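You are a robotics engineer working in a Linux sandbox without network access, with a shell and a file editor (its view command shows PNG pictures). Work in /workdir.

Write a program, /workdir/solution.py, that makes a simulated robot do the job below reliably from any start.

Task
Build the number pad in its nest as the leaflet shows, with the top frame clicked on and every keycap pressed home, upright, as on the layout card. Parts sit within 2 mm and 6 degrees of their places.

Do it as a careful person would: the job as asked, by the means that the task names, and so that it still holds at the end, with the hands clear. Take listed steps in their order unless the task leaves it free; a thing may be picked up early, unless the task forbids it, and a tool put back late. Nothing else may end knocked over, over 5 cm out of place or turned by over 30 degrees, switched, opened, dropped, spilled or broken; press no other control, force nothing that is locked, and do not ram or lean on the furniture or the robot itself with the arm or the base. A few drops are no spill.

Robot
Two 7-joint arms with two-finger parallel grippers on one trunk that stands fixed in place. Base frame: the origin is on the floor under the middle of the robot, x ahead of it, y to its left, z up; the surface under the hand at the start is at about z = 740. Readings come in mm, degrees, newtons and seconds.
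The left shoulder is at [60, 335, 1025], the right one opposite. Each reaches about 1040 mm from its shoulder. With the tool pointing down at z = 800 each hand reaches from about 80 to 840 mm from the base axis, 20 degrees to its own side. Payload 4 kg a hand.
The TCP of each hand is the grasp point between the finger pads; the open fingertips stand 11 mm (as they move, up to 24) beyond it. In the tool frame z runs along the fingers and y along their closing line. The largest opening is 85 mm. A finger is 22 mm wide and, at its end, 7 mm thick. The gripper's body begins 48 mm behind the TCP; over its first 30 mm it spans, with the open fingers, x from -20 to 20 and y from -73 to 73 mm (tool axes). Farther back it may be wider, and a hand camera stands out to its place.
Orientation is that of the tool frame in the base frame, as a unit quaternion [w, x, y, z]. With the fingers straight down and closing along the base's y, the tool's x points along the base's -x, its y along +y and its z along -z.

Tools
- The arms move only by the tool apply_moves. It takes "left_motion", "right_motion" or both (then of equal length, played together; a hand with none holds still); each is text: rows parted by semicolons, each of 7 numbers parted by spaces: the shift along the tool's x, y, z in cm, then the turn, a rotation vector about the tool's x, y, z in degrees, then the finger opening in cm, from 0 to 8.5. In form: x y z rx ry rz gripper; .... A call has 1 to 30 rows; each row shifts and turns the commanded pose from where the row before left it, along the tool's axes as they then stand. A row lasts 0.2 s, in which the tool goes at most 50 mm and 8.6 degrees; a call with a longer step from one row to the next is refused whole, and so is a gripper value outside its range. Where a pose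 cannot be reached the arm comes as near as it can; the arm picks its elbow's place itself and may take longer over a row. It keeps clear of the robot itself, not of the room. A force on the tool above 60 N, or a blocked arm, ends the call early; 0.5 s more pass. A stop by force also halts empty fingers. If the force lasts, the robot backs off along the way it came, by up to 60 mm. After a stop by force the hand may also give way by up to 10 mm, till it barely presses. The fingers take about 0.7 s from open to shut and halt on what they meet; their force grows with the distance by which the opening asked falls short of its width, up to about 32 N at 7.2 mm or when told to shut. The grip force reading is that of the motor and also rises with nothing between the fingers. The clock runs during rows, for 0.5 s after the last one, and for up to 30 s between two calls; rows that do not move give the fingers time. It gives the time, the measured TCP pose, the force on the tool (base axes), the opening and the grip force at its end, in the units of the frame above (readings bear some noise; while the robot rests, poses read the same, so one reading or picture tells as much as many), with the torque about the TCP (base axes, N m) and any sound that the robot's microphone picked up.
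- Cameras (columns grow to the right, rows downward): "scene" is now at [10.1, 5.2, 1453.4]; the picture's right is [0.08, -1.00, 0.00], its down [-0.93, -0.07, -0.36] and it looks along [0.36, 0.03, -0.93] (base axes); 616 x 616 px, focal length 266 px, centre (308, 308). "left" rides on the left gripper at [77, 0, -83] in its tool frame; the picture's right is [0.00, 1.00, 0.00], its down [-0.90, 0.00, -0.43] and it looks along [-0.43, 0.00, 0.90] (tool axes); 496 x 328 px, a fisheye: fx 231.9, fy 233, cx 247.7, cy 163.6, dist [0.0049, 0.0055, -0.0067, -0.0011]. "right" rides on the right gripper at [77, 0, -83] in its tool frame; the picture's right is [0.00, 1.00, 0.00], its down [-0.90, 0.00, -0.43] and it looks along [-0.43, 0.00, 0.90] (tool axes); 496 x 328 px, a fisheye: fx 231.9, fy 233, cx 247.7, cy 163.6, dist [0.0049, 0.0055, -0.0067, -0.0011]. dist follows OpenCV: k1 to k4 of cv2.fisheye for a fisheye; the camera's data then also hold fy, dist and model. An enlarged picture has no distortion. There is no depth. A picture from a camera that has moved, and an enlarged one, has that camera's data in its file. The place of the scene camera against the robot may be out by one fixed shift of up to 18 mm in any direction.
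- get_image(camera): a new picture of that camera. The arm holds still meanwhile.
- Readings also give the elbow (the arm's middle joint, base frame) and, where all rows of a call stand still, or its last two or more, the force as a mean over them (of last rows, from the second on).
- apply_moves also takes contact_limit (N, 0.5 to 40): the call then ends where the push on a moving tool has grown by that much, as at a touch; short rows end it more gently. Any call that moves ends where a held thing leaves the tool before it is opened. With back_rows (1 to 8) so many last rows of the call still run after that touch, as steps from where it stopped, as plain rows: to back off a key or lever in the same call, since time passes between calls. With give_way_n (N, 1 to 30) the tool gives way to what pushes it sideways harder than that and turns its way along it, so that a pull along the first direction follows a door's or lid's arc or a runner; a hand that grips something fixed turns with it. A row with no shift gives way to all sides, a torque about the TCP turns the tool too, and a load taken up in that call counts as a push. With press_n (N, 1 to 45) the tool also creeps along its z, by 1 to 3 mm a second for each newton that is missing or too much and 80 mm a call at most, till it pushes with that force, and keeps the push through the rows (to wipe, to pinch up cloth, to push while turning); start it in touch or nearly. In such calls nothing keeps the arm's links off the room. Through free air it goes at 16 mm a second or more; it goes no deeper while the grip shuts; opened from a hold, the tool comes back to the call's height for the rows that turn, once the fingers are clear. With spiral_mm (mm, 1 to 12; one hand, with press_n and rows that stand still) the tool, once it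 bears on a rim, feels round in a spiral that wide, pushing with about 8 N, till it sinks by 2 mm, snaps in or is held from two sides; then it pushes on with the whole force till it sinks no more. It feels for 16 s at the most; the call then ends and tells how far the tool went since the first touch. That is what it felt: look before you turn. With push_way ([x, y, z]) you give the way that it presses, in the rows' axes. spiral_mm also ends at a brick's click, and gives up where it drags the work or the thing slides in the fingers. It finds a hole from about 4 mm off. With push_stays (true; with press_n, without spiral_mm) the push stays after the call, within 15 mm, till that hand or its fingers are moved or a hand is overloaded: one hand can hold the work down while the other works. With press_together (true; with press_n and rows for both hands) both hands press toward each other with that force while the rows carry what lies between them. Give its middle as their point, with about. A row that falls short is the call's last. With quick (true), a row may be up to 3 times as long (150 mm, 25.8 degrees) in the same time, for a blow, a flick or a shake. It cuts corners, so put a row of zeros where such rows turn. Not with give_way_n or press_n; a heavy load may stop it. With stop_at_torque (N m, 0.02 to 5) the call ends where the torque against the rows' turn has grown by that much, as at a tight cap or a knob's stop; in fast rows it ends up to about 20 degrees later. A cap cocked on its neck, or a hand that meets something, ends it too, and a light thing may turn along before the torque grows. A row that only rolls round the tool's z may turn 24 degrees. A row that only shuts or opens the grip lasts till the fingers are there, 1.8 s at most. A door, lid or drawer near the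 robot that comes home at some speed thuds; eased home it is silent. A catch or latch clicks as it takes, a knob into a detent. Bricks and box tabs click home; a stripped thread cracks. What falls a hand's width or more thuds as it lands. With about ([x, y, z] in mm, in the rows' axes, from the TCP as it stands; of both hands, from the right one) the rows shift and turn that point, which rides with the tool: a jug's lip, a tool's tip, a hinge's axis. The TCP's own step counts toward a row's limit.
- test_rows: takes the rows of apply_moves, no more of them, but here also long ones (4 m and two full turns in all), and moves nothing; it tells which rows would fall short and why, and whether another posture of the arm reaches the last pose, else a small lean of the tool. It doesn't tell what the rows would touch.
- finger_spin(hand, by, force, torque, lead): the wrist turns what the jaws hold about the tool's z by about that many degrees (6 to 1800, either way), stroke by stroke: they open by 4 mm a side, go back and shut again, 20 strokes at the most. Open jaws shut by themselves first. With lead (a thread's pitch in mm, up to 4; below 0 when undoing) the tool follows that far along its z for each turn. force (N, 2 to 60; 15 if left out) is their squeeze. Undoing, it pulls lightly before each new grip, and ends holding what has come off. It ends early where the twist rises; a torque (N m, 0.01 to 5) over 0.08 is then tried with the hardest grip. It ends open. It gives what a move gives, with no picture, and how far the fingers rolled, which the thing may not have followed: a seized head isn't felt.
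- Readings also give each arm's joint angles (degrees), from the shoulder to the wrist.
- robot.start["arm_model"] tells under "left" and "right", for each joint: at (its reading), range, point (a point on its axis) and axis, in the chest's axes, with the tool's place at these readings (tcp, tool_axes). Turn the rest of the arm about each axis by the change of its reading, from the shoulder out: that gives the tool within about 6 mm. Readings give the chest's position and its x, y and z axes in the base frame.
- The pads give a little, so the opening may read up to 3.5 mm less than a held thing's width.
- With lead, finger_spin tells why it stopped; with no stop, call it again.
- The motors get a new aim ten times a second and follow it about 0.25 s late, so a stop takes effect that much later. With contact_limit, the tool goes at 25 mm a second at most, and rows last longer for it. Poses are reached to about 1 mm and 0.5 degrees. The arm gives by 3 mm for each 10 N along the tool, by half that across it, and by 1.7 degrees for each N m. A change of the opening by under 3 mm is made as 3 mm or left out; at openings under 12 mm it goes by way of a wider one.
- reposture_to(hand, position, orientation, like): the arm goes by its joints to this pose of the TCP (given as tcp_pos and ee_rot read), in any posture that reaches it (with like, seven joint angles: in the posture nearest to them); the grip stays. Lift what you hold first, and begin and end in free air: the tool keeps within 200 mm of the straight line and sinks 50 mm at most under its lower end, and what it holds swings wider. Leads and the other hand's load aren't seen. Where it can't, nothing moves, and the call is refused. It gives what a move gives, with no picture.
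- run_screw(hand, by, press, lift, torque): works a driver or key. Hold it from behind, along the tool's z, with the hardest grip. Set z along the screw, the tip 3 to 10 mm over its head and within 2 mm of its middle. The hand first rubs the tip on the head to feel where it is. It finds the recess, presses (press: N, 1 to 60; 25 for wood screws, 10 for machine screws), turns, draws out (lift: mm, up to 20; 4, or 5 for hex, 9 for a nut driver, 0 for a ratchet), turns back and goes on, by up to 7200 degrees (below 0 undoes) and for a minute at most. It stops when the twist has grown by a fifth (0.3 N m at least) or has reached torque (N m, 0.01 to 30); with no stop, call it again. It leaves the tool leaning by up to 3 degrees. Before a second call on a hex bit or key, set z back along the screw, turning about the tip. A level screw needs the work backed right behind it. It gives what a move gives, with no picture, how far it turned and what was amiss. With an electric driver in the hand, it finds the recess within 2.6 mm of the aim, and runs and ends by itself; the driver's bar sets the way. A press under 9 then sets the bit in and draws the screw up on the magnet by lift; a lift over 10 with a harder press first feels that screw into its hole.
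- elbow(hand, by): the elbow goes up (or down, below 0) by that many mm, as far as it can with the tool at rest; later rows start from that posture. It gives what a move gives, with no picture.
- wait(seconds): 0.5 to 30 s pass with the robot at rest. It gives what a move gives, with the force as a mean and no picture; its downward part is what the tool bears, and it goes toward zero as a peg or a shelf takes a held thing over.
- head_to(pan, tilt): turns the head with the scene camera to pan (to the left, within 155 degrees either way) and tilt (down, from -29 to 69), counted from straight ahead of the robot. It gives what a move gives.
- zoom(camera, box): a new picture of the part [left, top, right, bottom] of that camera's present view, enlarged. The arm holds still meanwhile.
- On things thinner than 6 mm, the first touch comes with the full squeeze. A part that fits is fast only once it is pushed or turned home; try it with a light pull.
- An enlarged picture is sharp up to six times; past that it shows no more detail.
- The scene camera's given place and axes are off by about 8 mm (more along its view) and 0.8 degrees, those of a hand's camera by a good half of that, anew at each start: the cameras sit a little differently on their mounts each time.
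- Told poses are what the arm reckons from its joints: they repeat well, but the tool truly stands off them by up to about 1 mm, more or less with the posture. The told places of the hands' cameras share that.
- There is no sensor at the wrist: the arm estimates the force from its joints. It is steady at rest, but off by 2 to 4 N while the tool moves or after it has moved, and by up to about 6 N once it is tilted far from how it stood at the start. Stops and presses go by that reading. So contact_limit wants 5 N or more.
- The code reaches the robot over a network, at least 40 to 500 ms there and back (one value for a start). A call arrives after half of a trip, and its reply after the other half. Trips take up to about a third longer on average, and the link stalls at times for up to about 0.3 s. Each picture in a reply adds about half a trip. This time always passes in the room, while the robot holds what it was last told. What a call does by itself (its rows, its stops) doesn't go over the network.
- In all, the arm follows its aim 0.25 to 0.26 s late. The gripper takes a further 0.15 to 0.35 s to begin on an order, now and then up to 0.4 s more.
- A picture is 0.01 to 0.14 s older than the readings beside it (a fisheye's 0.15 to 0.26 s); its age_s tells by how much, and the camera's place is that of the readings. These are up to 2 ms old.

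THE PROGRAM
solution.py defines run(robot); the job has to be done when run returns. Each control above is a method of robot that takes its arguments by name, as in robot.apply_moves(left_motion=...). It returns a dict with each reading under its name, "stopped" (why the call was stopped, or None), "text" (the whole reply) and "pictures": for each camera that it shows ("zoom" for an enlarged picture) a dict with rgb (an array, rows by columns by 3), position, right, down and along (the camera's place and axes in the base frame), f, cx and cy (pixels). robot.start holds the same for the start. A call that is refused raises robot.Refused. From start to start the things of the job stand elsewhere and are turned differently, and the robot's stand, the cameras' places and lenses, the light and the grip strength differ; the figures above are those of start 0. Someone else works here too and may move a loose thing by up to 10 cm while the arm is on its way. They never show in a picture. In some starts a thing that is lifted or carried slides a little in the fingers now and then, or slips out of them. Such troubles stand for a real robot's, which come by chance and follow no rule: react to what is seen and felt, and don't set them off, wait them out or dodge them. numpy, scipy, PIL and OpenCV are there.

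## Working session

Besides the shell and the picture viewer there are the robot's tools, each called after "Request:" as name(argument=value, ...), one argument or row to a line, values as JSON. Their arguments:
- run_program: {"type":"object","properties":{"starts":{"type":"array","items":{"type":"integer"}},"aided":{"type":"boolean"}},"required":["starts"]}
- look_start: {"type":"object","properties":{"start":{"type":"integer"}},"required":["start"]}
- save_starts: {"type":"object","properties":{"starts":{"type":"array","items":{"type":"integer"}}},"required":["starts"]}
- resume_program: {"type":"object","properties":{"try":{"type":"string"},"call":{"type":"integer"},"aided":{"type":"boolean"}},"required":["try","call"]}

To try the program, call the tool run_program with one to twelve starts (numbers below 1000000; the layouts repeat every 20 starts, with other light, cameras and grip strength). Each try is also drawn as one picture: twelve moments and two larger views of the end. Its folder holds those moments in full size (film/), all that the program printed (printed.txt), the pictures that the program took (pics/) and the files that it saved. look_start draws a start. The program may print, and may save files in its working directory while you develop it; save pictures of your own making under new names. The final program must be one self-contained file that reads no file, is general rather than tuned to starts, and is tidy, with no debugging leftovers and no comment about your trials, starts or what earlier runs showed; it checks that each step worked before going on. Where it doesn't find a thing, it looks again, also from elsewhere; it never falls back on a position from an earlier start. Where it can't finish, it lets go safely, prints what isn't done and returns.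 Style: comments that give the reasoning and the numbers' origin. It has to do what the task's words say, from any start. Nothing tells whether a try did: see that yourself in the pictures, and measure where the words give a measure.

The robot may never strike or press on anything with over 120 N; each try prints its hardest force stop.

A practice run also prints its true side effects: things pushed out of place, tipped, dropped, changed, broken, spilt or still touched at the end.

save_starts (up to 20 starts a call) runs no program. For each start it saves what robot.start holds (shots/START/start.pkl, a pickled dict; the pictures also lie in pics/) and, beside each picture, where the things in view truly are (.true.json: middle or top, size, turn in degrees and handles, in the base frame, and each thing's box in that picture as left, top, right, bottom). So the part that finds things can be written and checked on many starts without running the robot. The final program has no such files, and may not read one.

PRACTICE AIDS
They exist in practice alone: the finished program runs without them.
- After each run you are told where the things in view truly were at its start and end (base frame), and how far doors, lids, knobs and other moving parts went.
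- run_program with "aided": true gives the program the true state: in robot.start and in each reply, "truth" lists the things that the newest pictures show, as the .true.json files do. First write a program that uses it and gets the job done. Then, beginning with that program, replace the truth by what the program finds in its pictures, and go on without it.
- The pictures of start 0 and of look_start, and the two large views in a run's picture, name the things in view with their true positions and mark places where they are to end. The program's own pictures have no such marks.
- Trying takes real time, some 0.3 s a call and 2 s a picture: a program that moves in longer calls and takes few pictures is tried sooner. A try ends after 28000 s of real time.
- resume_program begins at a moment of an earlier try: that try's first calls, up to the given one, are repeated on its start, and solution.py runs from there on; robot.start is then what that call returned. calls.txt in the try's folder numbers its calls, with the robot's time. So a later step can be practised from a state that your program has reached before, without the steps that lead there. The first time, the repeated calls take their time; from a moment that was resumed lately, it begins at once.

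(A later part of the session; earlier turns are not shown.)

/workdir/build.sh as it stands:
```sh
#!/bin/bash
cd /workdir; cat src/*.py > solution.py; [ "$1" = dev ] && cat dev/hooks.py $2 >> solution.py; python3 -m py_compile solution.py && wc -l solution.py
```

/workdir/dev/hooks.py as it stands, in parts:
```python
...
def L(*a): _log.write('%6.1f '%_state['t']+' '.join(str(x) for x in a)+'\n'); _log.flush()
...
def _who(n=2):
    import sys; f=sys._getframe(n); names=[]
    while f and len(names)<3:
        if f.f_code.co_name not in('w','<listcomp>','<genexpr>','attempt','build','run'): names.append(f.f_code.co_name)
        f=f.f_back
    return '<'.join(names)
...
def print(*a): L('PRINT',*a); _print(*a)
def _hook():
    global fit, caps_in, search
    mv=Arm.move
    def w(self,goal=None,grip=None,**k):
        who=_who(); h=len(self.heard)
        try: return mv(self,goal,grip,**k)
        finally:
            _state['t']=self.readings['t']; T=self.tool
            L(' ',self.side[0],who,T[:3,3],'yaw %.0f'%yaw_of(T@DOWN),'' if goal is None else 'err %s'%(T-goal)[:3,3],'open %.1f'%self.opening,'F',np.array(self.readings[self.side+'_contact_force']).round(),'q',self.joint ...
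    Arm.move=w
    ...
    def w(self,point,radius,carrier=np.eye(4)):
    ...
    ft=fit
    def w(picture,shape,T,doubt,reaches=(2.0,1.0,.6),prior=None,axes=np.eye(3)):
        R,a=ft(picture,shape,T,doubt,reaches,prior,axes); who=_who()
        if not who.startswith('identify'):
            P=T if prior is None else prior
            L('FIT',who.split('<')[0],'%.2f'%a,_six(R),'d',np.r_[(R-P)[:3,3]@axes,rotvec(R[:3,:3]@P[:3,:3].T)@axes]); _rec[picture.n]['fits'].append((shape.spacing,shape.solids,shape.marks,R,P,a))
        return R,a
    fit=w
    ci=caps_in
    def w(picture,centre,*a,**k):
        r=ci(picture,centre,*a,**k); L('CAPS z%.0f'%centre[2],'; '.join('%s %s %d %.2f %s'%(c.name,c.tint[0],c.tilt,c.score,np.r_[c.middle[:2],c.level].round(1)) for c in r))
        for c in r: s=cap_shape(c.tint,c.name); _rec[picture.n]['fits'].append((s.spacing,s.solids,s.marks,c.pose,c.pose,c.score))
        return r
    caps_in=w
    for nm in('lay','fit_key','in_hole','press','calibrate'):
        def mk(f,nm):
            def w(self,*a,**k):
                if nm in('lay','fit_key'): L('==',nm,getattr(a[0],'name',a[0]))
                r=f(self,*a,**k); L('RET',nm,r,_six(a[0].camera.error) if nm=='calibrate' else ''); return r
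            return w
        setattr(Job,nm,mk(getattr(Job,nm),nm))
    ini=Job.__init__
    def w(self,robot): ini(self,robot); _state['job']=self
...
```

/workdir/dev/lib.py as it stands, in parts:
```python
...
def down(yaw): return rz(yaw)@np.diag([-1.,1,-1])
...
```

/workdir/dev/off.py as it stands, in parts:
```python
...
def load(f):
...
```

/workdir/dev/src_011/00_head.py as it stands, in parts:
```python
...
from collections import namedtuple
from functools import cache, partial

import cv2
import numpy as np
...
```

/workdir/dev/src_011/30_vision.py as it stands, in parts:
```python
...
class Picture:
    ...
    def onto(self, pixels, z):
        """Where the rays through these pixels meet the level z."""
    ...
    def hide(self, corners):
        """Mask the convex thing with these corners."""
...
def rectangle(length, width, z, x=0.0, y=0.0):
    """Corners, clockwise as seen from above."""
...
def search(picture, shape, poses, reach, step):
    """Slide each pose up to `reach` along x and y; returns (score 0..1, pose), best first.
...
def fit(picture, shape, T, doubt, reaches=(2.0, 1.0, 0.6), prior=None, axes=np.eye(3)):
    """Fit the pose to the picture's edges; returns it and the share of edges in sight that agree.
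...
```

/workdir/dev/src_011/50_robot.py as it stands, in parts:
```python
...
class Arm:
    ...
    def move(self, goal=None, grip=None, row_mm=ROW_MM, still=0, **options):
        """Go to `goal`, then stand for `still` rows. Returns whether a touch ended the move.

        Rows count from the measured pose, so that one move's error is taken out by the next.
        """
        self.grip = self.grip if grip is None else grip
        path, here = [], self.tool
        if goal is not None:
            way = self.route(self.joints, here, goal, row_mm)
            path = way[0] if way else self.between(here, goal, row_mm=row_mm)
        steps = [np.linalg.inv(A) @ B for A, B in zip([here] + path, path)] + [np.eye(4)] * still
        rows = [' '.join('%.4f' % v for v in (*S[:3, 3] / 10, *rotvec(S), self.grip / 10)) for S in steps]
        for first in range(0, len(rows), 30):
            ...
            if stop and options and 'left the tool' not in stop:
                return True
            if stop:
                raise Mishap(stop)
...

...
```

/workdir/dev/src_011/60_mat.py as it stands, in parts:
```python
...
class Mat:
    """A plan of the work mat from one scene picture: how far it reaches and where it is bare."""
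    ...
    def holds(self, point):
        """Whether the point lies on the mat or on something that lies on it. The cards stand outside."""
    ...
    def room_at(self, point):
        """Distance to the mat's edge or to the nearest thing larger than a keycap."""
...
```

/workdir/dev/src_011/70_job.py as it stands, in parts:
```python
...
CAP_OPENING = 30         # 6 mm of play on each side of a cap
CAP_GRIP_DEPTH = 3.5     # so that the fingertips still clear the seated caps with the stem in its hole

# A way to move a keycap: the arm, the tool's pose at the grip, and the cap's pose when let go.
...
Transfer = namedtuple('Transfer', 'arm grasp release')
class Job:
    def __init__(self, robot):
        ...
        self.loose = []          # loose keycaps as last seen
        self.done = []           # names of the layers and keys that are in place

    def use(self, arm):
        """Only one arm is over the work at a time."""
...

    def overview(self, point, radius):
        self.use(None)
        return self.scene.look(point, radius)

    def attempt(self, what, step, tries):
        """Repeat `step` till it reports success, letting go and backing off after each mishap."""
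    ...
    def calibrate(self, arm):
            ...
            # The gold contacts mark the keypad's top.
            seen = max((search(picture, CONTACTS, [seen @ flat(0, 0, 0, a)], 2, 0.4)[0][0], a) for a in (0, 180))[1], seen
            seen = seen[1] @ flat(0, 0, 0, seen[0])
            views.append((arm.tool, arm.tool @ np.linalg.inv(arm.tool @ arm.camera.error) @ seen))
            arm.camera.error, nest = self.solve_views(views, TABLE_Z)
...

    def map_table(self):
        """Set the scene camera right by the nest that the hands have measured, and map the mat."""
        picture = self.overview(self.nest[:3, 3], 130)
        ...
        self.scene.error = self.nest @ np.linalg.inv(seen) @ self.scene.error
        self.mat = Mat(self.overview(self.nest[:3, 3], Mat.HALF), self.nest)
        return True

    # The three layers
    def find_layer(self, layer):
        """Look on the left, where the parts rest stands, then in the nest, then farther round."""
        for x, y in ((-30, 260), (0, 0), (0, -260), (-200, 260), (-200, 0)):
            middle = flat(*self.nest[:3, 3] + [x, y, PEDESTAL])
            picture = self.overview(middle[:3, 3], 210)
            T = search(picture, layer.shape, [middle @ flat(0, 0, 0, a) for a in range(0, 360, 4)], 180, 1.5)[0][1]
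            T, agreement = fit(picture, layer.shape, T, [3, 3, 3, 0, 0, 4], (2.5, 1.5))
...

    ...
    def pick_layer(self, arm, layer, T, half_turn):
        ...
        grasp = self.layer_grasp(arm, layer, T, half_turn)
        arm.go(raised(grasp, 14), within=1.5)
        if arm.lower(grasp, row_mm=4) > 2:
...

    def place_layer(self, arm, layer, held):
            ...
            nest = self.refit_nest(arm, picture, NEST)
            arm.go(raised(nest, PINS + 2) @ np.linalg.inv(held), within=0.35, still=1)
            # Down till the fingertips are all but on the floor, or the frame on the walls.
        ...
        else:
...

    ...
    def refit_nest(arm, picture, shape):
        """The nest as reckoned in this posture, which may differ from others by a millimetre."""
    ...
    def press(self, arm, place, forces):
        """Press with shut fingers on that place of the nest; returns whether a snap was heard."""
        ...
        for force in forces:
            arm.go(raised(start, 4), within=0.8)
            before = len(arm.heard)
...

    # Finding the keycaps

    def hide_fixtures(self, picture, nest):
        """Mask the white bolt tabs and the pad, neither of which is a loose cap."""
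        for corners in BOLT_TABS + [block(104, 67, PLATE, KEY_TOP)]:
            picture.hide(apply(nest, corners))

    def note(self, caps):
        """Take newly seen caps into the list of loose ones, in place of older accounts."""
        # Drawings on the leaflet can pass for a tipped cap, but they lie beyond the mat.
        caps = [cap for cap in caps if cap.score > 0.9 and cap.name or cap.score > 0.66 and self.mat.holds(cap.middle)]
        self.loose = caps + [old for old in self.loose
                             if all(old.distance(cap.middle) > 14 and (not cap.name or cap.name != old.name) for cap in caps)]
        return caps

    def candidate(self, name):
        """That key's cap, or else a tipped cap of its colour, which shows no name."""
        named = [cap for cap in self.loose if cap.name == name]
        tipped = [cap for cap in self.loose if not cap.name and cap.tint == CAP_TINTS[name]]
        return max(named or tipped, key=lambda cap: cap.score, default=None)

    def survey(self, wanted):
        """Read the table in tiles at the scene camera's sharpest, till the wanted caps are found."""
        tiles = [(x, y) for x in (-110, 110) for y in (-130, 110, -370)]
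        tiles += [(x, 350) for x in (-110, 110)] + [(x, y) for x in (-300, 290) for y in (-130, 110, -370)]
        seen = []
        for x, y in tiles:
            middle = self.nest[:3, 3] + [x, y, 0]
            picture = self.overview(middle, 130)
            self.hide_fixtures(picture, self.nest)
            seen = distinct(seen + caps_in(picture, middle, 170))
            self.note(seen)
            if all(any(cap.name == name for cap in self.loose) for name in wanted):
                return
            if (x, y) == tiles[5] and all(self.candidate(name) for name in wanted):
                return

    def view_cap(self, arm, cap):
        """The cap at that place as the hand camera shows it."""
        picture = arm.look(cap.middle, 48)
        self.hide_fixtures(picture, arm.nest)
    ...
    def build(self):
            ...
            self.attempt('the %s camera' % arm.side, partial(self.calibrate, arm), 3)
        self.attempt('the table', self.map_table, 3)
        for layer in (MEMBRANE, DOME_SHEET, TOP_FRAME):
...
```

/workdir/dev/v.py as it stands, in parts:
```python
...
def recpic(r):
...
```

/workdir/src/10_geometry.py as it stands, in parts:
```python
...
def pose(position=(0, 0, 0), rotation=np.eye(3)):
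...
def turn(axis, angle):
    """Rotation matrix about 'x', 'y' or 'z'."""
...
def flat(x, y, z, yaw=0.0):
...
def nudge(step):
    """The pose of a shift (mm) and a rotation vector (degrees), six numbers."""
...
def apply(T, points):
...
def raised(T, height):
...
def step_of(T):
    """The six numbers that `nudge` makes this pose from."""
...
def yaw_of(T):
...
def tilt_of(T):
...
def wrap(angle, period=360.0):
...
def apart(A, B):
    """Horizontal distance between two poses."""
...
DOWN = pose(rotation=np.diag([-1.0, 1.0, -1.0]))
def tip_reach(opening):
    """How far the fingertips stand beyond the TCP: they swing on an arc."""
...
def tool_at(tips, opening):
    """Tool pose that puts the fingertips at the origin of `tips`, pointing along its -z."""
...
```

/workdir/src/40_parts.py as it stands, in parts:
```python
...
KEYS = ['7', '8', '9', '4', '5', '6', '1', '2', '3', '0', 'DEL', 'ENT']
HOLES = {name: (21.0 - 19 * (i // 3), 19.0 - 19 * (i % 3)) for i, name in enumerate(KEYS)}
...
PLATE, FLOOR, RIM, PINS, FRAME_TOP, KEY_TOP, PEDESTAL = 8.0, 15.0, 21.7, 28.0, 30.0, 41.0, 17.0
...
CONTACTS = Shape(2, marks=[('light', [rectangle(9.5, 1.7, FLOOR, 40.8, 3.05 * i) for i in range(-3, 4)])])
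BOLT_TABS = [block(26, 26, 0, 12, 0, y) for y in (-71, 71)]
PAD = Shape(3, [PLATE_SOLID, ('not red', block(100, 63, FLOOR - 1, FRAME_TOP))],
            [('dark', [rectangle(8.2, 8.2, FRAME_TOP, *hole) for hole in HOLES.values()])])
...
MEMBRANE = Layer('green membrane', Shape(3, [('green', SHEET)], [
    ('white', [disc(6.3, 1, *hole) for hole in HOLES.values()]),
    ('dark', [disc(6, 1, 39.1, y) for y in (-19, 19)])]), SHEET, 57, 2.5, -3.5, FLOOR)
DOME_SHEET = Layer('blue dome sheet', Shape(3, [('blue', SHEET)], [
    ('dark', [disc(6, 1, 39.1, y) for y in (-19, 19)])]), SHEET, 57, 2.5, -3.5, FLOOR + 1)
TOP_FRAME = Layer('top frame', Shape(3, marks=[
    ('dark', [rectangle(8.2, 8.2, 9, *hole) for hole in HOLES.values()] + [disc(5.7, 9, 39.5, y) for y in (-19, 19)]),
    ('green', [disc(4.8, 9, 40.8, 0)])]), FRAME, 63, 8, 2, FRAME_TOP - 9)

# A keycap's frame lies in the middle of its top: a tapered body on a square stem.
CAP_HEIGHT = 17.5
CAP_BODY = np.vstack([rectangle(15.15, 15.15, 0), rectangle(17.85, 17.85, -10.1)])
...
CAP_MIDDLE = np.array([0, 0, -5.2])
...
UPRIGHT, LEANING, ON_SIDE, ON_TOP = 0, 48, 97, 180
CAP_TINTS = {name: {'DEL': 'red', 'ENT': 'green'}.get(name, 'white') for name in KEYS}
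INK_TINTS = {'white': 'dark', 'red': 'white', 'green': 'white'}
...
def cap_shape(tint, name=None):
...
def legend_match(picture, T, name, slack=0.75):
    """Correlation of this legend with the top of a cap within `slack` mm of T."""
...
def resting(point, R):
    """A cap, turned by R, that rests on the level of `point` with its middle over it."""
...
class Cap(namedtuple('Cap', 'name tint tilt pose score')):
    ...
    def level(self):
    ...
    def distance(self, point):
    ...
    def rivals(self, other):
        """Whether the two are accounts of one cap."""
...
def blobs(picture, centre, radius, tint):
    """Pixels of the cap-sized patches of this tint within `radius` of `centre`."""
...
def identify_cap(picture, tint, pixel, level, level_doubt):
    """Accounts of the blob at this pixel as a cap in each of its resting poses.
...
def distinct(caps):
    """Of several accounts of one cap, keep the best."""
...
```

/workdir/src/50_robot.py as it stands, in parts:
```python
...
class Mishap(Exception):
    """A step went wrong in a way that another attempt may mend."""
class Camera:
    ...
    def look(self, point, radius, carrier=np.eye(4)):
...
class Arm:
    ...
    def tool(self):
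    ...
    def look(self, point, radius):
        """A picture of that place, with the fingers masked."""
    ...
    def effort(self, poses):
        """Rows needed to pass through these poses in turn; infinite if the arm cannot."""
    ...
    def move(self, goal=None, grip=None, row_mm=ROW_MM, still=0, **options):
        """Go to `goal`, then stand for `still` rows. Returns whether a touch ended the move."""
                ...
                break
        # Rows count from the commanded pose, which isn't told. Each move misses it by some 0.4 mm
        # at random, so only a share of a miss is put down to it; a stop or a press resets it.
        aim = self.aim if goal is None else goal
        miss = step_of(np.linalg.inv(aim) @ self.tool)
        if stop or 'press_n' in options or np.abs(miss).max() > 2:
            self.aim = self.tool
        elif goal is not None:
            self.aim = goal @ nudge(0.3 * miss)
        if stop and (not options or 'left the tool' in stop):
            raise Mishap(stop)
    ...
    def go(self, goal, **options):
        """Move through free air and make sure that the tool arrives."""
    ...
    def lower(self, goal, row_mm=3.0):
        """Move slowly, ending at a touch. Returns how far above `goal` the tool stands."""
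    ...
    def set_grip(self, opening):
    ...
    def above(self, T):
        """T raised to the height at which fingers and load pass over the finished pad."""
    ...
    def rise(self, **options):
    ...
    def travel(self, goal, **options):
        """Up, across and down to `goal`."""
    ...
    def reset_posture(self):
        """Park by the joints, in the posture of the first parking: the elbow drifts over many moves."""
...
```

```bash
cd /workdir; python3 - <<'E'
def sub(path, old, new):
    s=open(path).read(); assert s.count(old)==1,(path,old,s.count(old)); open(path,'w').write(s.replace(old,new))
p='src/50_robot.py'
s=open(p).read()
a,b=s.index("        # Rows count from the commanded"),s.index("        if stop and (not options")
s=s[:a]+'''        # Rows count from the commanded pose, which isn't told. Each move misses it by some 0.4 mm
        # at random, so a small miss says little about it; one of 2 mm or degrees is taken in full.
        if stop or 'press_n' in options:
            self.aim = self.tool
        elif goal is not None:
            miss = step_of(np.linalg.inv(goal) @ self.tool)
            self.aim = goal @ nudge(miss * np.clip(np.abs(miss) / 2, 0.25, 1))
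'''+s[b:]
open(p,'w').write(s)

p='src/70_job.py'
s=open(p).read()
head=s[:s.index("    # Finding the keycaps")]
tail='''    # Finding the keycaps

    def levels_at(self, point):
        """Heights over the table at which a cap might rest there, to within 4 mm."""
        x, y, _ = np.abs(apply(np.linalg.inv(self.nest), point))
        if x < 50 and y < 32:
            return KEY_TOP - CAP_HEIGHT, FRAME_TOP, KEY_TOP
        if self.mat.room_at(point) > 8 or not self.mat.holds(point):
            return (0,)
        return 2, PLATE + 1, PEDESTAL

    def hide_keys(self, picture, nest, others=()):
        for T in [self.seat(nest, name) for name in KEYS if name in self.done] + list(others):
            picture.hide(apply(T, CAP_BODY * [1.15, 1.15, 1]))

    def caps_in(self, picture, nest, place, radius, tints=tuple(INK_TINTS)):
        """The loose caps round that place, best first. A cap's size in the picture tells its level."""
        self.hide_keys(picture, nest)
        for corners in BOLT_TABS:
            picture.hide(apply(nest, corners))
        caps, table = [], nest[2, 3]
        for tint in tints:
            for pixel in blobs(picture, np.r_[place[:2], table], radius, tint):
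                levels = {level for z in (0, PLATE, FRAME_TOP) for level in self.levels_at(picture.onto(pixel, table + z + 10))
                          if abs(level - z) < 12}
                accounts = [cap for level in levels for cap in identify_cap(picture, tint, pixel, table + level, 3 * (level > 0))]
                best = max(accounts, key=lambda cap: cap.score, default=None)
                if best and 0.01 < abs(best.level - table) and best.level < table + 2:
                    # The next level up, in a hole of the carrier, is 4 mm: this one is on the table.
                    best = max(identify_cap(picture, tint, pixel, table, 0), key=lambda cap: cap.score, default=None)
                # Drawings on the leaflet can pass for a tipped cap, but they lie beyond the mat.
                if best and best.score > (DOUBTFUL if self.mat.holds(best.middle) else 0.9 if best.name else np.inf):
                    caps.append(best)
        return distinct(caps)

    def note(self, caps):
        """Take newly seen caps into the list of loose ones, in place of older accounts."""
        self.loose = caps + [old for old in self.loose if not any(old.rivals(cap) for cap in caps)]

    def forget(self, cap):
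        self.loose = [other for other in self.loose if other.distance(cap.middle) > 14]

    def candidate(self, name, least_score=DOUBTFUL):
        """That key's cap, or else a tipped cap of its colour, which shows no name."""
        def merit(cap):
            return cap.score - 0.1 * sum(cap.distance(snag.grasp[:3, 3]) < 20 for snag in self.snags)

        named = [cap for cap in self.loose if cap.name == name]
        tipped = [cap for cap in self.loose if not cap.name and cap.tint == CAP_TINTS[name] and merit(cap) > least_score]
        return max(named or tipped, key=merit, default=None)

    def survey(self, wanted):
        """Look for these caps tile by tile: where the work is, farther round, then with the hands."""
        self.mat = Mat(self.overview(self.nest[:3, 3], Mat.HALF), self.nest)
        near = [(x, y) for x in (-110, 110) for y in (-130, 110, -370)]
        far = [(x, 350) for x in (-110, 110)] + [(x, y) for x in (-300, 290) for y in (-130, 110, -370)]
        stages = [(self.scene_views(near, 130), 170), (self.scene_views(far, 130), 170),
                  (self.hand_views([(0, 0)], 90, (180, 90, 0)), 90), (self.hand_views(near + far[:2], 150), 150)]
        seen = []
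        for views, radius in stages:
            for place, picture in views:
                seen = distinct(seen + self.caps_in(picture, self.nest, place, radius))
                self.note(seen)
                if set(wanted) <= {cap.name for cap in self.loose}:
                    return
            if all(self.candidate(name, CLEAR) for name in wanted):
                return

    def view_cap(self, arm, cap):
        """The cap at that place as the hand camera shows it."""
        self.forget(cap)
        seen = self.caps_in(arm.look(cap.middle, 52), arm.nest, cap.middle, 40, (cap.tint,))
        seen = [other for other in seen if other.distance(cap.middle) < 28]
        if not seen:
            raise Mishap('not where it was')
        self.note(seen)
        return min(seen, key=lambda other: other.distance(cap.middle))

    # Moving the keycaps

    def grasps(self, cap):
        """Lists of (fingertip frame, tilt in which to set the cap down), the better lists first."""
        yaw = np.degrees(np.arctan2(-cap.pose[0, 1], cap.pose[1, 1]))
        quarters = [yaw + quarter for quarter in (0, 90, 180, 270)]

        def tips(height, yaw, lean=0):
            return flat(*cap.middle[:2], cap.level + height, yaw) @ nudge([0, 0, 0, 0, lean, 0])

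        # When all else fails it is taken deep and anyhow, and carried to the free spot.
        anyhow = [(tips(6, yaw + a), cap.tilt) for a in range(0, 360, 45)]
        if cap.tilt == UPRIGHT:
            # The shallow grip for the hole needs a sure level, which only the table gives.
            # Beyond the upright hand's reach the hand leans, and brings the cap nearer first.
            sure = cap.name and cap.level < self.nest[2, 3] + 2
            first = [(tips(CAP_HEIGHT - CAP_GRIP_DEPTH, a), None) if sure else (tips(11.5, a), UPRIGHT) for a in quarters]
            return [first] + [[(tips(11.5, a, side * lean), UPRIGHT) for a in quarters for side in (-1, 1)]
                              for lean in (12, 24)] + [anyhow]
        # A tipped cap is taken across the axis it tips about, just above the carrier's height, and
        # set down one resting pose further up. That leans the hand by 48 degrees, camera uppermost.
        if cap.tilt != ON_TOP:
            return [[(tips(11.5, yaw + 180), {LEANING: UPRIGHT, ON_SIDE: LEANING}[cap.tilt])],
                    [(tips(11.5, yaw + a, lean), cap.tilt) for a in (0, 180) for lean in (0, -15, 15)], anyhow]
        # From its top onto its side takes another 30 degrees at the grip, and so a free spot.
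        by_stem = [(tips(12, a), ON_TOP) for a in quarters]
        if self.spot is None or cap.distance(self.spot) > 15:
            return [by_stem, anyhow]
        return [[(tips(7.5, a, -30), ON_SIDE + 5) for a in quarters], by_stem, anyhow]

    def risk(self, cap, arm, grasp):
        """What speaks against this grasp, in rows: things close by, and its own earlier failure."""
        pads = apply(grasp, [(x, y, tip_reach(CAP_OPENING)) for x in (-8, 8) for y in (-19, 19)])
        cost = sum(2 * max(0, 8 - self.mat.room_at(pad)) for pad in pads)
        others = [other.middle for other in self.loose if not other.rivals(cap)]
        others += [apply(self.seat(self.nest, name), CAP_MIDDLE) for name in KEYS if name in self.done]
        for other in others:
            cost += sum(10 * max(0, 18 - np.linalg.norm((other - pad)[:2])) for pad in pads if pad[2] < other[2] + 8)
        # The camera stands 77 mm out from the fingers. The cards rise at the mat's far edge.
        camera = apply(grasp, (95, 0, -83))
        if camera[0] > self.nest[0, 3] and not self.mat.holds(camera):
            cost += 400
        if camera[2] < self.nest[2, 3] + 80:
            cost += 3 * max(0, 30 - self.mat.room_at(camera))
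        for snag in self.snags:
            if apart(snag.grasp, grasp) < 20:
                cost += 30 * (snag.arm is arm) + 120 * (abs(snag.grasp[:3, 1] @ grasp[:3, 1]) > 0.9)
        return cost

    def free_spot(self, cap):
        """A bare place to set this cap down. It stays the same as long as it is free."""
        others = [other for other in self.loose if not other.rivals(cap)]
        if self.spot is None or self.mat.room_at(self.spot) < 35 or any(other.distance(self.spot) < 45 for other in others):
            self.spot = self.mat.free_spot(others)
        return self.spot

    def releases(self, arm, cap, tips, tilt):
        """Poses in which this arm might let the cap go at the free spot."""
        spot = np.r_[self.free_spot(cap)[:2], arm.table]
        # Turning up happens about the closing line, with the hand leaning back toward its shoulder.
        way = spot - arm.shoulder
        for aside in (0, -45, 45):
            yaw = np.degrees(np.arctan2(way[1], way[0])) + aside + (180 if tilt != cap.tilt else 0)
            yield resting(spot, turn('z', yaw) @ turn('y', cap.tilt - tilt) @ turn('z', -yaw_of(tips)) @ cap.pose[:3, :3])

    def plan(self, cap):
        """The cheapest way to move this cap on."""
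        best, cheapest = None, np.inf
        for rank, options in enumerate(self.grasps(cap)):
            for arm, (tips, tilt) in product(self.arms, options):
                grasp = tool_at(tips, 16)
                cost = 250 * rank + self.risk(cap, arm, grasp)
                if cost >= cheapest or cost + arm.effort([arm.above(grasp), grasp]) >= cheapest:
                    continue
                for release in [None] if tilt is None else self.releases(arm, cap, tips, tilt):
                    end = (self.seat(arm.nest, cap.name) if release is None else release) @ np.linalg.inv(cap.pose) @ grasp
                    total = cost + arm.effort([arm.above(grasp), grasp, arm.above(grasp), arm.above(end), end])
                    if total < cheapest:
                        best, cheapest = Transfer(arm, grasp, release), total
        if best is None:
            for arm in self.arms:
                arm.reset_posture()
            raise Mishap('out of reach')
        return best

    def approach(self, cap):
        """Hover over the cap till the plan made from there holds; returns the cap and the plan."""
        transfer = self.plan(cap)
        for _ in range(4):
            self.trying = transfer
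            arm = self.use(transfer.arm)
            arm.travel(arm.above(transfer.grasp), grip=CAP_OPENING, still=2)
            cap = self.view_cap(arm, cap)
            transfer = self.plan(cap)
            miss = np.abs(step_of(np.linalg.inv(arm.tool) @ arm.above(transfer.grasp)))
            if transfer.arm is arm and miss[:3].max() < 12 and miss[3:].max() < 20:
                return cap, transfer
        raise Mishap('it looks different from every side')

    def pick_cap(self, arm, cap, grasp):
        """Returns the cap's pose in the tool's frame."""
        arm.go(raised(grasp, 16))
        # The higher of two levels that look alike may stop the fingers a little early.
        if arm.lower(grasp, row_mm=4) > (2 if cap.score > CLEAR else 6):
            raise Mishap('the fingers met something')
        self.forget(cap)
        arm.set_grip(0)
        held = np.linalg.inv(arm.tool) @ cap.pose
        held[1, 3] -= apply(held, CAP_MIDDLE)[1]      # the fingers centre it
        if not 5 < arm.opening < 26:
            arm.set_grip(CAP_OPENING)
            raise Mishap('not in the fingers')
        arm.rise(row_mm=15)
        if arm.opening < 3:
            raise Mishap('it slipped out')
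        return held

    def set_down(self, arm, cap, release, held):
        goal = raised(release, 0.3) @ np.linalg.inv(held)
        arm.travel(raised(goal, 10))
        arm.lower(goal, row_mm=2)
        arm.set_grip(CAP_OPENING)
        arm.rise(row_mm=15)
        tilt = min((UPRIGHT, LEANING, ON_SIDE, ON_TOP), key=lambda tilt: abs(tilt - tilt_of(release)))
        expected = cap._replace(pose=release, tilt=tilt)
        arm.travel(arm.above(tool_at(flat(*expected.middle, yaw_of(arm.tool @ DOWN)), 16)), still=2)
        self.view_cap(arm, expected)

    # The keys

    @staticmethod
    def seat(nest, name):
        return nest @ pose((*HOLES[name], KEY_TOP))

    def fit_key(self, name):
        """One step toward getting this key in: put it in, or else turn a tipped cap up."""
        if all(cap.name != name for cap in self.loose):
            # A cap that slipped over its hole may well have dropped into it.
            if name in self.brought and self.in_holes([name]):
                return self.press_key(name)
            self.brought.discard(name)
            if not self.candidate(name, CLEAR):
                self.survey([name])
        if not self.candidate(name):
            raise Mishap('not found')
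        try:
            cap, (arm, grasp, release) = self.approach(self.candidate(name))
            if cap.name not in (name, None):
                return False
            held = self.pick_cap(arm, cap, grasp)
        except Mishap:
            self.snags += [self.trying] if self.trying else []
            raise
        self.snags, self.trying = [], None
        if release is None:
            self.brought.add(name)
            if self.insert(arm, name, held):
                return bool(self.in_holes([name])) and self.press_key(name)
            # It is held too deep or askew: set it down for a new grip.
            release = resting(np.r_[self.free_spot(cap)[:2], arm.table], self.nest[:3, :3])
        self.set_down(arm, cap, release, held)
        return False

    def insert(self, arm, name, held):
        """Start the stem in its hole and let go; the cap drops the last 4 mm. If it doesn't
        enter, the fingers keep it; `held` is brought up to date."""
        shape = cap_shape(CAP_TINTS[name], name)
        entry = FRAME_TOP + CAP_HEIGHT - KEY_TOP      # height over its seat at which the stem enters
        arm.travel(raised(self.seat(arm.nest, name), entry + 8) @ np.linalg.inv(held), still=2)
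        for _ in range(3):
            expected = arm.tool @ held
            picture = arm.look(expected[:3, 3] - [0, 0, 8], 52)
            # Between the pads it can slide, and swing about the closing line.
            guesses = [arm.tool @ nudge([0, 0, 0, 0, pitch, 0]) @ held for pitch in (0, -7, 7, -14, 14)]
            guesses = [pose(expected[:3, 3], guess[:3, :3]) for guess in guesses]
            T, agreement = fit(picture, shape, search(picture, shape, guesses, 6, 0.3)[0][1],
                               [3, 1, 1, 1.5, 6, 2], (1.0, 0.5, 0.4), expected, arm.tool[:3, :3])
            if agreement < 0.4:
                return False
            held[:] = np.linalg.inv(arm.tool) @ T
            self.hide_keys(picture, arm.nest, [T])
            nest = self.refit_nest(arm, picture, PAD)
            seated = self.seat(nest, name) @ np.linalg.inv(held)
            # As deep as the fingertips can go without touching the neighbouring keys.
            tips = apply(seated, rectangle(20, 30, tip_reach(16)))[:, 2].min()
            depth = min(3, entry + tips - (nest[2, 3] + KEY_TOP + 0.4))
            if depth < 0.5:
                return False
            arm.go(raised(seated, entry + 2), still=1)
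            if arm.lower(raised(seated, entry - depth), row_mm=1.5) < 1.3:
                arm.set_grip(25)
                arm.move(raised(arm.aim, 14), row_mm=8)
                return True
            arm.go(raised(seated, entry + 8), still=2)
        return False

    def hand_over_pad(self, place, grip, turned=0):
        """Bring the nearer hand's fingertips to that place of the nest, square to the pad."""
        arm = self.use(min(self.arms, key=lambda arm: apart(arm.tool, self.nest)))
        yaw = wrap(yaw_of(arm.tool @ DOWN) - yaw_of(arm.nest) + turned - arm.sign * 135) + arm.sign * 135
        arm.travel(tool_at(arm.nest @ flat(*place, 90 * round(yaw / 90)), grip), grip=grip, still=2)
        return arm

    def in_holes(self, names, turned=0):
        """Which of these keys show their legend upright at their seat. A cap that stands on the
        frame is 6 mm higher, which shifts its legend by 3 mm in the slanted view."""
        middle = np.mean([HOLES[name] for name in names], 0)
        # Shut fingers, ready to press, leave one key in view; open ones leave all.
        height, grip, radius = (30, 0, 37) if len(names) == 1 else (55, 85, 62)
        arm = self.hand_over_pad((*middle, KEY_TOP + height), grip, turned)
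        picture = arm.look(apply(arm.nest, (*middle, KEY_TOP)), radius)
        return {name for name in names if legend_match(picture, self.seat(arm.nest, name), name, 1.75) > 0.75}

    def press_key(self, name):
        """Press a key home; it snaps at about 10 N."""
        arm = min(self.arms, key=lambda arm: apart(arm.tool, self.nest))
        if not self.press(arm, pose((*HOLES[name], KEY_TOP)), (16, 28)):
            print('key %s: pressed with 28 N, but no snap was heard' % name)
        return True

    def inspect(self):
        """Strike from the list of things done each key that isn't seen in its place."""
        if any('pop' in arm.heard for arm in self.arms):
            # Some key has come loose again, by too little to see.
            for name in self.in_holes(KEYS):
                self.press(self.hand_over_pad((*HOLES[name], KEY_TOP + 20), 0), pose((*HOLES[name], KEY_TOP)), (16,))
        seen = self.in_holes(KEYS)
        if len(seen) < len(KEYS):
            seen |= self.in_holes(KEYS, turned=90)
        self.done = [name for name in self.done if name in seen or name not in KEYS]
        return True

    # The whole

    def build(self):
        self.attempt('the nest', self.find_nest, 1)
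        for arm in reversed(self.arms):
            self.attempt('the %s camera' % arm.side, partial(self.calibrate, arm), 3)
        self.attempt('the table', self.map_table, 3)
        for layer in LAYERS:
            self.attempt('the ' + layer.name, partial(self.lay, layer), 8)
            self.done.append(layer.name)
        self.survey(KEYS)
        for _ in range(3):
            for name in KEYS:
                if name not in self.done:
                    # Turning up takes as many as four steps for each tipped cap.
                    self.attempt('key ' + name, partial(self.fit_key, name), 24)
                    self.done.append(name)
            self.attempt('the last look', self.inspect, 3)
            if set(KEYS) <= set(self.done):
                return


def run(robot):
    job = Job(robot)
    for step in (job.build, job.let_go, job.clear_hands):
        try:
            step()
        except (Mishap, robot.Refused) as problem:
            print('Stopped:', problem)
    missing = [name for name in [layer.name for layer in LAYERS] + KEYS if name not in job.done]
    print('Not done: ' + ', '.join(missing) if missing else 'The number pad is built.')
'''
open(p,'w').write(head+tail)
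sub(p,"CAP_GRIP_DEPTH = 3.5     # so that the fingertips still clear the seated caps with the stem in its hole\n",
"""# A cap squirts out of a grip under 2.5 mm deep. At this depth its stem is 2 mm into the hole
# before the fingertips reach the seated caps.
CAP_GRIP_DEPTH = 4.0
DOUBTFUL, CLEAR = 0.5, 0.68      # scores of a cap that lies askew, and of one in a resting pose
""")
sub(p,"        self.done = []           # names of the layers and keys that are in place\n",
"""        self.trying = None       # the transfer under way
        self.snags = []          # transfers that have failed since the last good grip
        self.brought = set()     # keys that have been carried toward their holes
        self.done = []           # names of the layers and keys that are in place
""")
sub(p,'''    def overview(self, point, radius):
        self.use(None)
        return self.scene.look(point, radius)
''','''    def clear_hands(self):
        self.use(None)

    def overview(self, point, radius):
        self.clear_hands()
        return self.scene.look(point, radius)

    def scene_views(self, offsets, radius):
        """Places at these offsets from the nest, each with its picture by the scene camera."""
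        for x, y in offsets:
            place = self.nest[:3, 3] + [x, y, 0]
            yield place, self.overview(place, radius)

    def hand_views(self, offsets, radius, yaws=(0,)):
        """The same by a hand camera, from high enough to take the place in and to clear the cards."""
        for (x, y), yaw in product(offsets, yaws):
            place = self.nest[:3, 3] + [x, y, 0]
            arm = self.arms[int(place[1] < 0)]
            hover = flat(*place, arm.sign * yaw) @ pose((-radius / 3, 0, 40 + radius)) @ DOWN
            if self.use(arm).effort([hover]) < np.inf:
                arm.travel(hover, grip=85, still=2)
                yield place, arm.look(place, radius)
''')
sub(p,'''            seen = max((search(picture, CONTACTS, [seen @ flat(0, 0, 0, a)], 2, 0.4)[0][0], a) for a in (0, 180))[1], seen
            seen = seen[1] @ flat(0, 0, 0, seen[0])
''','''            seen = max((seen @ flat(0, 0, 0, a) for a in (0, 180)), key=lambda T: search(picture, CONTACTS, [T], 2, 0.4)[0][0])
''')
sub(p,'''        for x, y in ((-30, 260), (0, 0), (0, -260), (-200, 260), (-200, 0)):
            middle = flat(*self.nest[:3, 3] + [x, y, PEDESTAL])
            picture = self.overview(middle[:3, 3], 210)
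''','''        tiles = [(-30, 260), (0, 0), (0, -260), (-200, 260), (-200, 0)]
        for place, picture in chain(self.scene_views(tiles, 210), self.hand_views(tiles[:3], 170)):
            middle = raised(pose(place), PEDESTAL)
''')
sub(p,'''        self.mat = Mat(self.overview(self.nest[:3, 3], Mat.HALF), self.nest)
        return True
''','''        return True
''')
sub(p,"def map_table(self):","def calibrate_scene(self):")
sub(p,"that the hands have measured, and map the mat.","that the hands have measured.")
sub(p,"self.attempt('the table', self.map_table, 3)","self.attempt('the scene camera', self.calibrate_scene, 3)")
sub(p,"arm.go(raised(grasp, 14), within=1.5)","arm.go(raised(grasp, 14))")
sub(p,"np.linalg.inv(held), within=0.35, still=1)","np.linalg.inv(held), still=1)")
sub(p,"arm.go(raised(start, 4), within=0.8)","arm.go(raised(start, 4))")
sub('src/00_head.py',"from functools import cache, partial\n","from functools import cache, partial\nfrom itertools import chain, product\n")
sub('src/40_parts.py',"FRAME_TOP - 9)\n","FRAME_TOP - 9)\nLAYERS = [MEMBRANE, DOME_SHEET, TOP_FRAME]\n")

# dev hooks
p='dev/hooks.py'
sub(p,"global fit, caps_in, search","global fit, search")
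sub(p,"ci=caps_in\n    def w(picture,centre,*a,**k):\n        r=ci(picture,centre,*a,**k); L('CAPS z%.0f'%centre[2],","ci=Job.caps_in\n    def w(self,picture,nest,*a,**k):\n        r=ci(self,picture,nest,*a,**k); L('CAPS z%.0f'%nest[2,3],")
sub(p,"    caps_in=w\n","    Job.caps_in=w\n")
sub(p,"'in_hole','press'","'in_holes','press','insert'")
sub(p,"('w','<listcomp>','<genexpr>','attempt','build','run')","('w','look','<listcomp>','<genexpr>','attempt','build','run')")
E
./build.sh dev; cat > dev/a12.py <<'E'
exec(open('dev/v.py').read().split("if __name__")[0])
def job_for(d):
    D=pickle.load(open(f'runs/{d}/rec.pkl','rb')); j=Job.__new__(Job); j.nest=D['nest']; j.mat=Mat.__new__(Mat); j.mat.centre=j.nest[:3,3]; j.mat.area,j.mat.room=D['mat']; j.done=[]; j.loose=[]; j.snags=[]; return j,D['rec']
def show(cs,t): return '; '.join('%s %s %d %.2f %s'%(c.name,c.tint[0],c.tilt,c.score,np.r_[c.middle[:2],c.level-t].round(1)) for c in cs)
if sys.argv[0].endswith('a12.py'):
  for d in sys.argv[1:]:
    j,R=job_for(d); out=[]
    for r in R:
        if 'view_cap' in r['who']:
            p=recpic(r); N=r['nest'][r['cam']=='right']; j.done=r['done']
            for c in j.caps_in(p,N,r['point'],20)[:1]:
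                b=fit(p,cap_shape(c.tint,c.name),c.pose,[9,9,9,0,0,5],(.8,.5))[0]; out.append((c.tilt,c.score,(b-c.pose)[2,3],c.level-N[2,3]))
    out=np.array(out)
    for t in set(out[:,0]): o=out[out[:,0]==t]; print(d,t,len(o),'score',o[:,1].min().round(2),o[:,1].mean().round(2),'dz',o[:,2].mean().round(2),o[:,2].std().round(2),'lev',o[:,3].max().round(1))
E
time python3 dev/a12.py 011_start3 011_start7
```

```text
1428 solution.py
011_start3 0.0 38 score 1.04 1.21 dz 0.28 0.49 lev 0.0
011_start3 97.0 12 score 0.77 0.81 dz 0.86 0.77 lev 0.0
011_start3 48.0 27 score 1.2 1.23 dz -0.27 0.23 lev 0.0
011_start7 0.0 17 score 0.82 1.19 dz -0.26 0.53 lev 0.0
011_start7 97.0 2 score 0.79 0.81 dz 0.88 0.05 lev 0.0
011_start7 48.0 4 score 1.23 1.23 dz -0.49 0.26 lev -0.0
real	0m24.393s
user	0m24.038s
sys	0m0.420s
```

Request:
run_program(
  starts=[30,35,36,38,39,28,25,40,26],
)

```text
start 30: the simulator could not run this start; take another

start 35: the simulator could not run this start; take another

start 36: the simulator could not run this start; take another

start 38: the simulator could not run this start; take another

start 39: the program ran to its end; ended at 324 s after 177 calls; force stops 0; side effects: none; picture: runs/012_start39/film.png
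truly, at the start (base frame, mm): green membrane middle [323.0, 271.0, 757.0], turned -79.0 degrees; blue dome sheet middle [339.0, 184.0, 759.0], turned -79.0 degrees; top frame middle [306.0, 357.0, 761.0], turned -79.0 degrees; seven keycap middle [532.0, -338.0, 749.0], turned -52.0 degrees; eight keycap middle [286.0, -66.0, 749.0], turned -116.0 degrees; nine keycap middle [244.0, -217.0, 749.0], turned 25.0 degrees; four keycap middle [518.0, 56.0, 749.0], turned 77.0 degrees; five keycap middle [557.0, -158.0, 749.0], turned 42.0 degrees; six keycap middle [260.0, 11.0, 749.0], turned -143.0 degrees; one keycap middle [337.0, -81.0, 749.0], turned 79.0 degrees; two keycap middle [569.0, -212.0, 749.0], turned -123.0 degrees; three keycap middle [326.0, -216.0, 749.0], turned 66.0 degrees; zero keycap middle [553.0, -84.0, 749.0], turned -176.0 degrees; delete keycap middle [480.0, -59.0, 749.0], turned -47.0 degrees; enter keycap middle [472.0, 106.0, 748.0], turned -19.0 degrees; bottom case middle [410.0, 25.0, 758.0], turned -90.0 degrees
truly, at the end (base frame, mm): green membrane middle [411.0, 25.0, 755.0], turned -90.0 degrees; blue dome sheet middle [340.0, 364.0, 768.0], turned -53.0 degrees; top frame middle [306.0, 357.0, 761.0], turned -79.0 degrees; seven keycap middle [532.0, -338.0, 749.0], turned -52.0 degrees; eight keycap middle [286.0, -66.0, 749.0], turned -116.0 degrees; nine keycap middle [244.0, -217.0, 749.0], turned 25.0 degrees; four keycap middle [518.0, 56.0, 749.0], turned 77.0 degrees; five keycap middle [557.0, -158.0, 749.0], turned 42.0 degrees; six keycap middle [260.0, 11.0, 749.0], turned -143.0 degrees; one keycap middle [337.0, -81.0, 749.0], turned 79.0 degrees; two keycap middle [569.0, -212.0, 749.0], turned -123.0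 degrees; three keycap middle [326.0, -216.0, 749.0], turned 66.0 degrees; zero keycap middle [553.0, -84.0, 749.0], turned -176.0 degrees; delete keycap middle [480.0, -59.0, 749.0], turned -47.0 degrees; enter keycap middle [472.0, 106.0, 748.0], turned -19.0 degrees; yellow connector box middle [290.0, -570.0, 748.0], turned -87.0 degrees
the blue dome sheet: stopped in row 1 (left hand): the held thing left the tool; the commanded pose is now the measured one
the blue dome sheet: not in the fingers
the blue dome sheet: not in the fingers
the blue dome sheet: stopped in row 1 (left hand): the held thing left the tool; the commanded pose is now the measured one
the top frame: not found
the top frame: not found
the top frame: not found
the top frame: not found
the top frame: not found
the top frame: not found
the top frame: not found
the top frame: not found
Stopped: gave up on the top frame
Not done: top frame, 7, 8, 9, 4, 5, 6, 1, 2, 3, 0, DEL, ENT

start 28: the program ran to its end; ended at 582 s after 332 calls; force stops 0; side effects: none; picture: runs/012_start28/film.png
truly, at the start (base frame, mm): green membrane middle [436.0, 248.0, 757.0], turned -94.0 degrees; blue dome sheet middle [429.0, 160.0, 759.0], turned -94.0 degrees; top frame middle [442.0, 336.0, 761.0], turned -94.0 degrees; seven keycap middle [474.0, -258.0, 753.0], turned 6.0 degrees; eight keycap middle [357.0, -109.0, 749.0], turned 11.0 degrees; nine keycap middle [646.0, -16.0, 749.0], turned 88.0 degrees; four keycap middle [358.0, -270.0, 749.0], turned -74.0 degrees; five keycap middle [643.0, -282.0, 749.0], turned 24.0 degrees; six keycap middle [394.0, -84.0, 749.0], turned -103.0 degrees; one keycap middle [358.0, -154.0, 749.0], turned -156.0 degrees; two keycap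 middle [554.0, -128.0, 749.0], turned 72.0 degrees; three keycap middle [614.0, -68.0, 749.0], turned 140.0 degrees; zero keycap middle [333.0, -31.0, 749.0], turned -86.0 degrees; delete keycap middle [657.0, -361.0, 749.0], turned -145.0 degrees; enter keycap middle [649.0, -144.0, 749.0], turned 4.0 degrees; keycap carrier middle [510.0, -240.0, 745.0], turned -90.0 degrees
truly, at the end (base frame, mm): green membrane middle [510.0, -25.0, 755.0], turned -90.0 degrees; blue dome sheet middle [510.0, -24.0, 758.0], turned -90.0 degrees; top frame middle [510.0, -25.0, 766.0], turned -90.0 degrees; seven keycap middle [531.0, -6.0, 772.0], turned -90.0 degrees; eight keycap middle [531.0, -25.0, 772.0], turned -90.0 degrees; nine keycap middle [531.0, -44.0, 772.0], turned -90.0 degrees; four keycap middle [512.0, -6.0, 772.0], turned -90.0 degrees; five keycap middle [512.0, -25.0, 772.0], turned -89.0 degrees; six keycap middle [512.0, -44.0, 772.0], turned -90.0 degrees; one keycap middle [493.0, -6.0, 772.0], turned -90.0 degrees; two keycap middle [493.0, -25.0, 772.0], turned -91.0 degrees; three keycap middle [493.0, -44.0, 772.0], turned -89.0 degrees; zero keycap middle [474.0, -6.0, 772.0], turned -89.0 degrees; delete keycap middle [474.0, -25.0, 772.0], turned -90.0 degrees; enter keycap middle [474.0, -44.0, 772.0], turned -89.0 degrees; blue plug middle [359.0, 577.0, 746.0], turned -180.0 degrees
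The number pad is built.

start 25: the simulator could not run this start; take another

start 40: the simulator could not run this start; take another

start 26: the simulator could not run this start; take another
```

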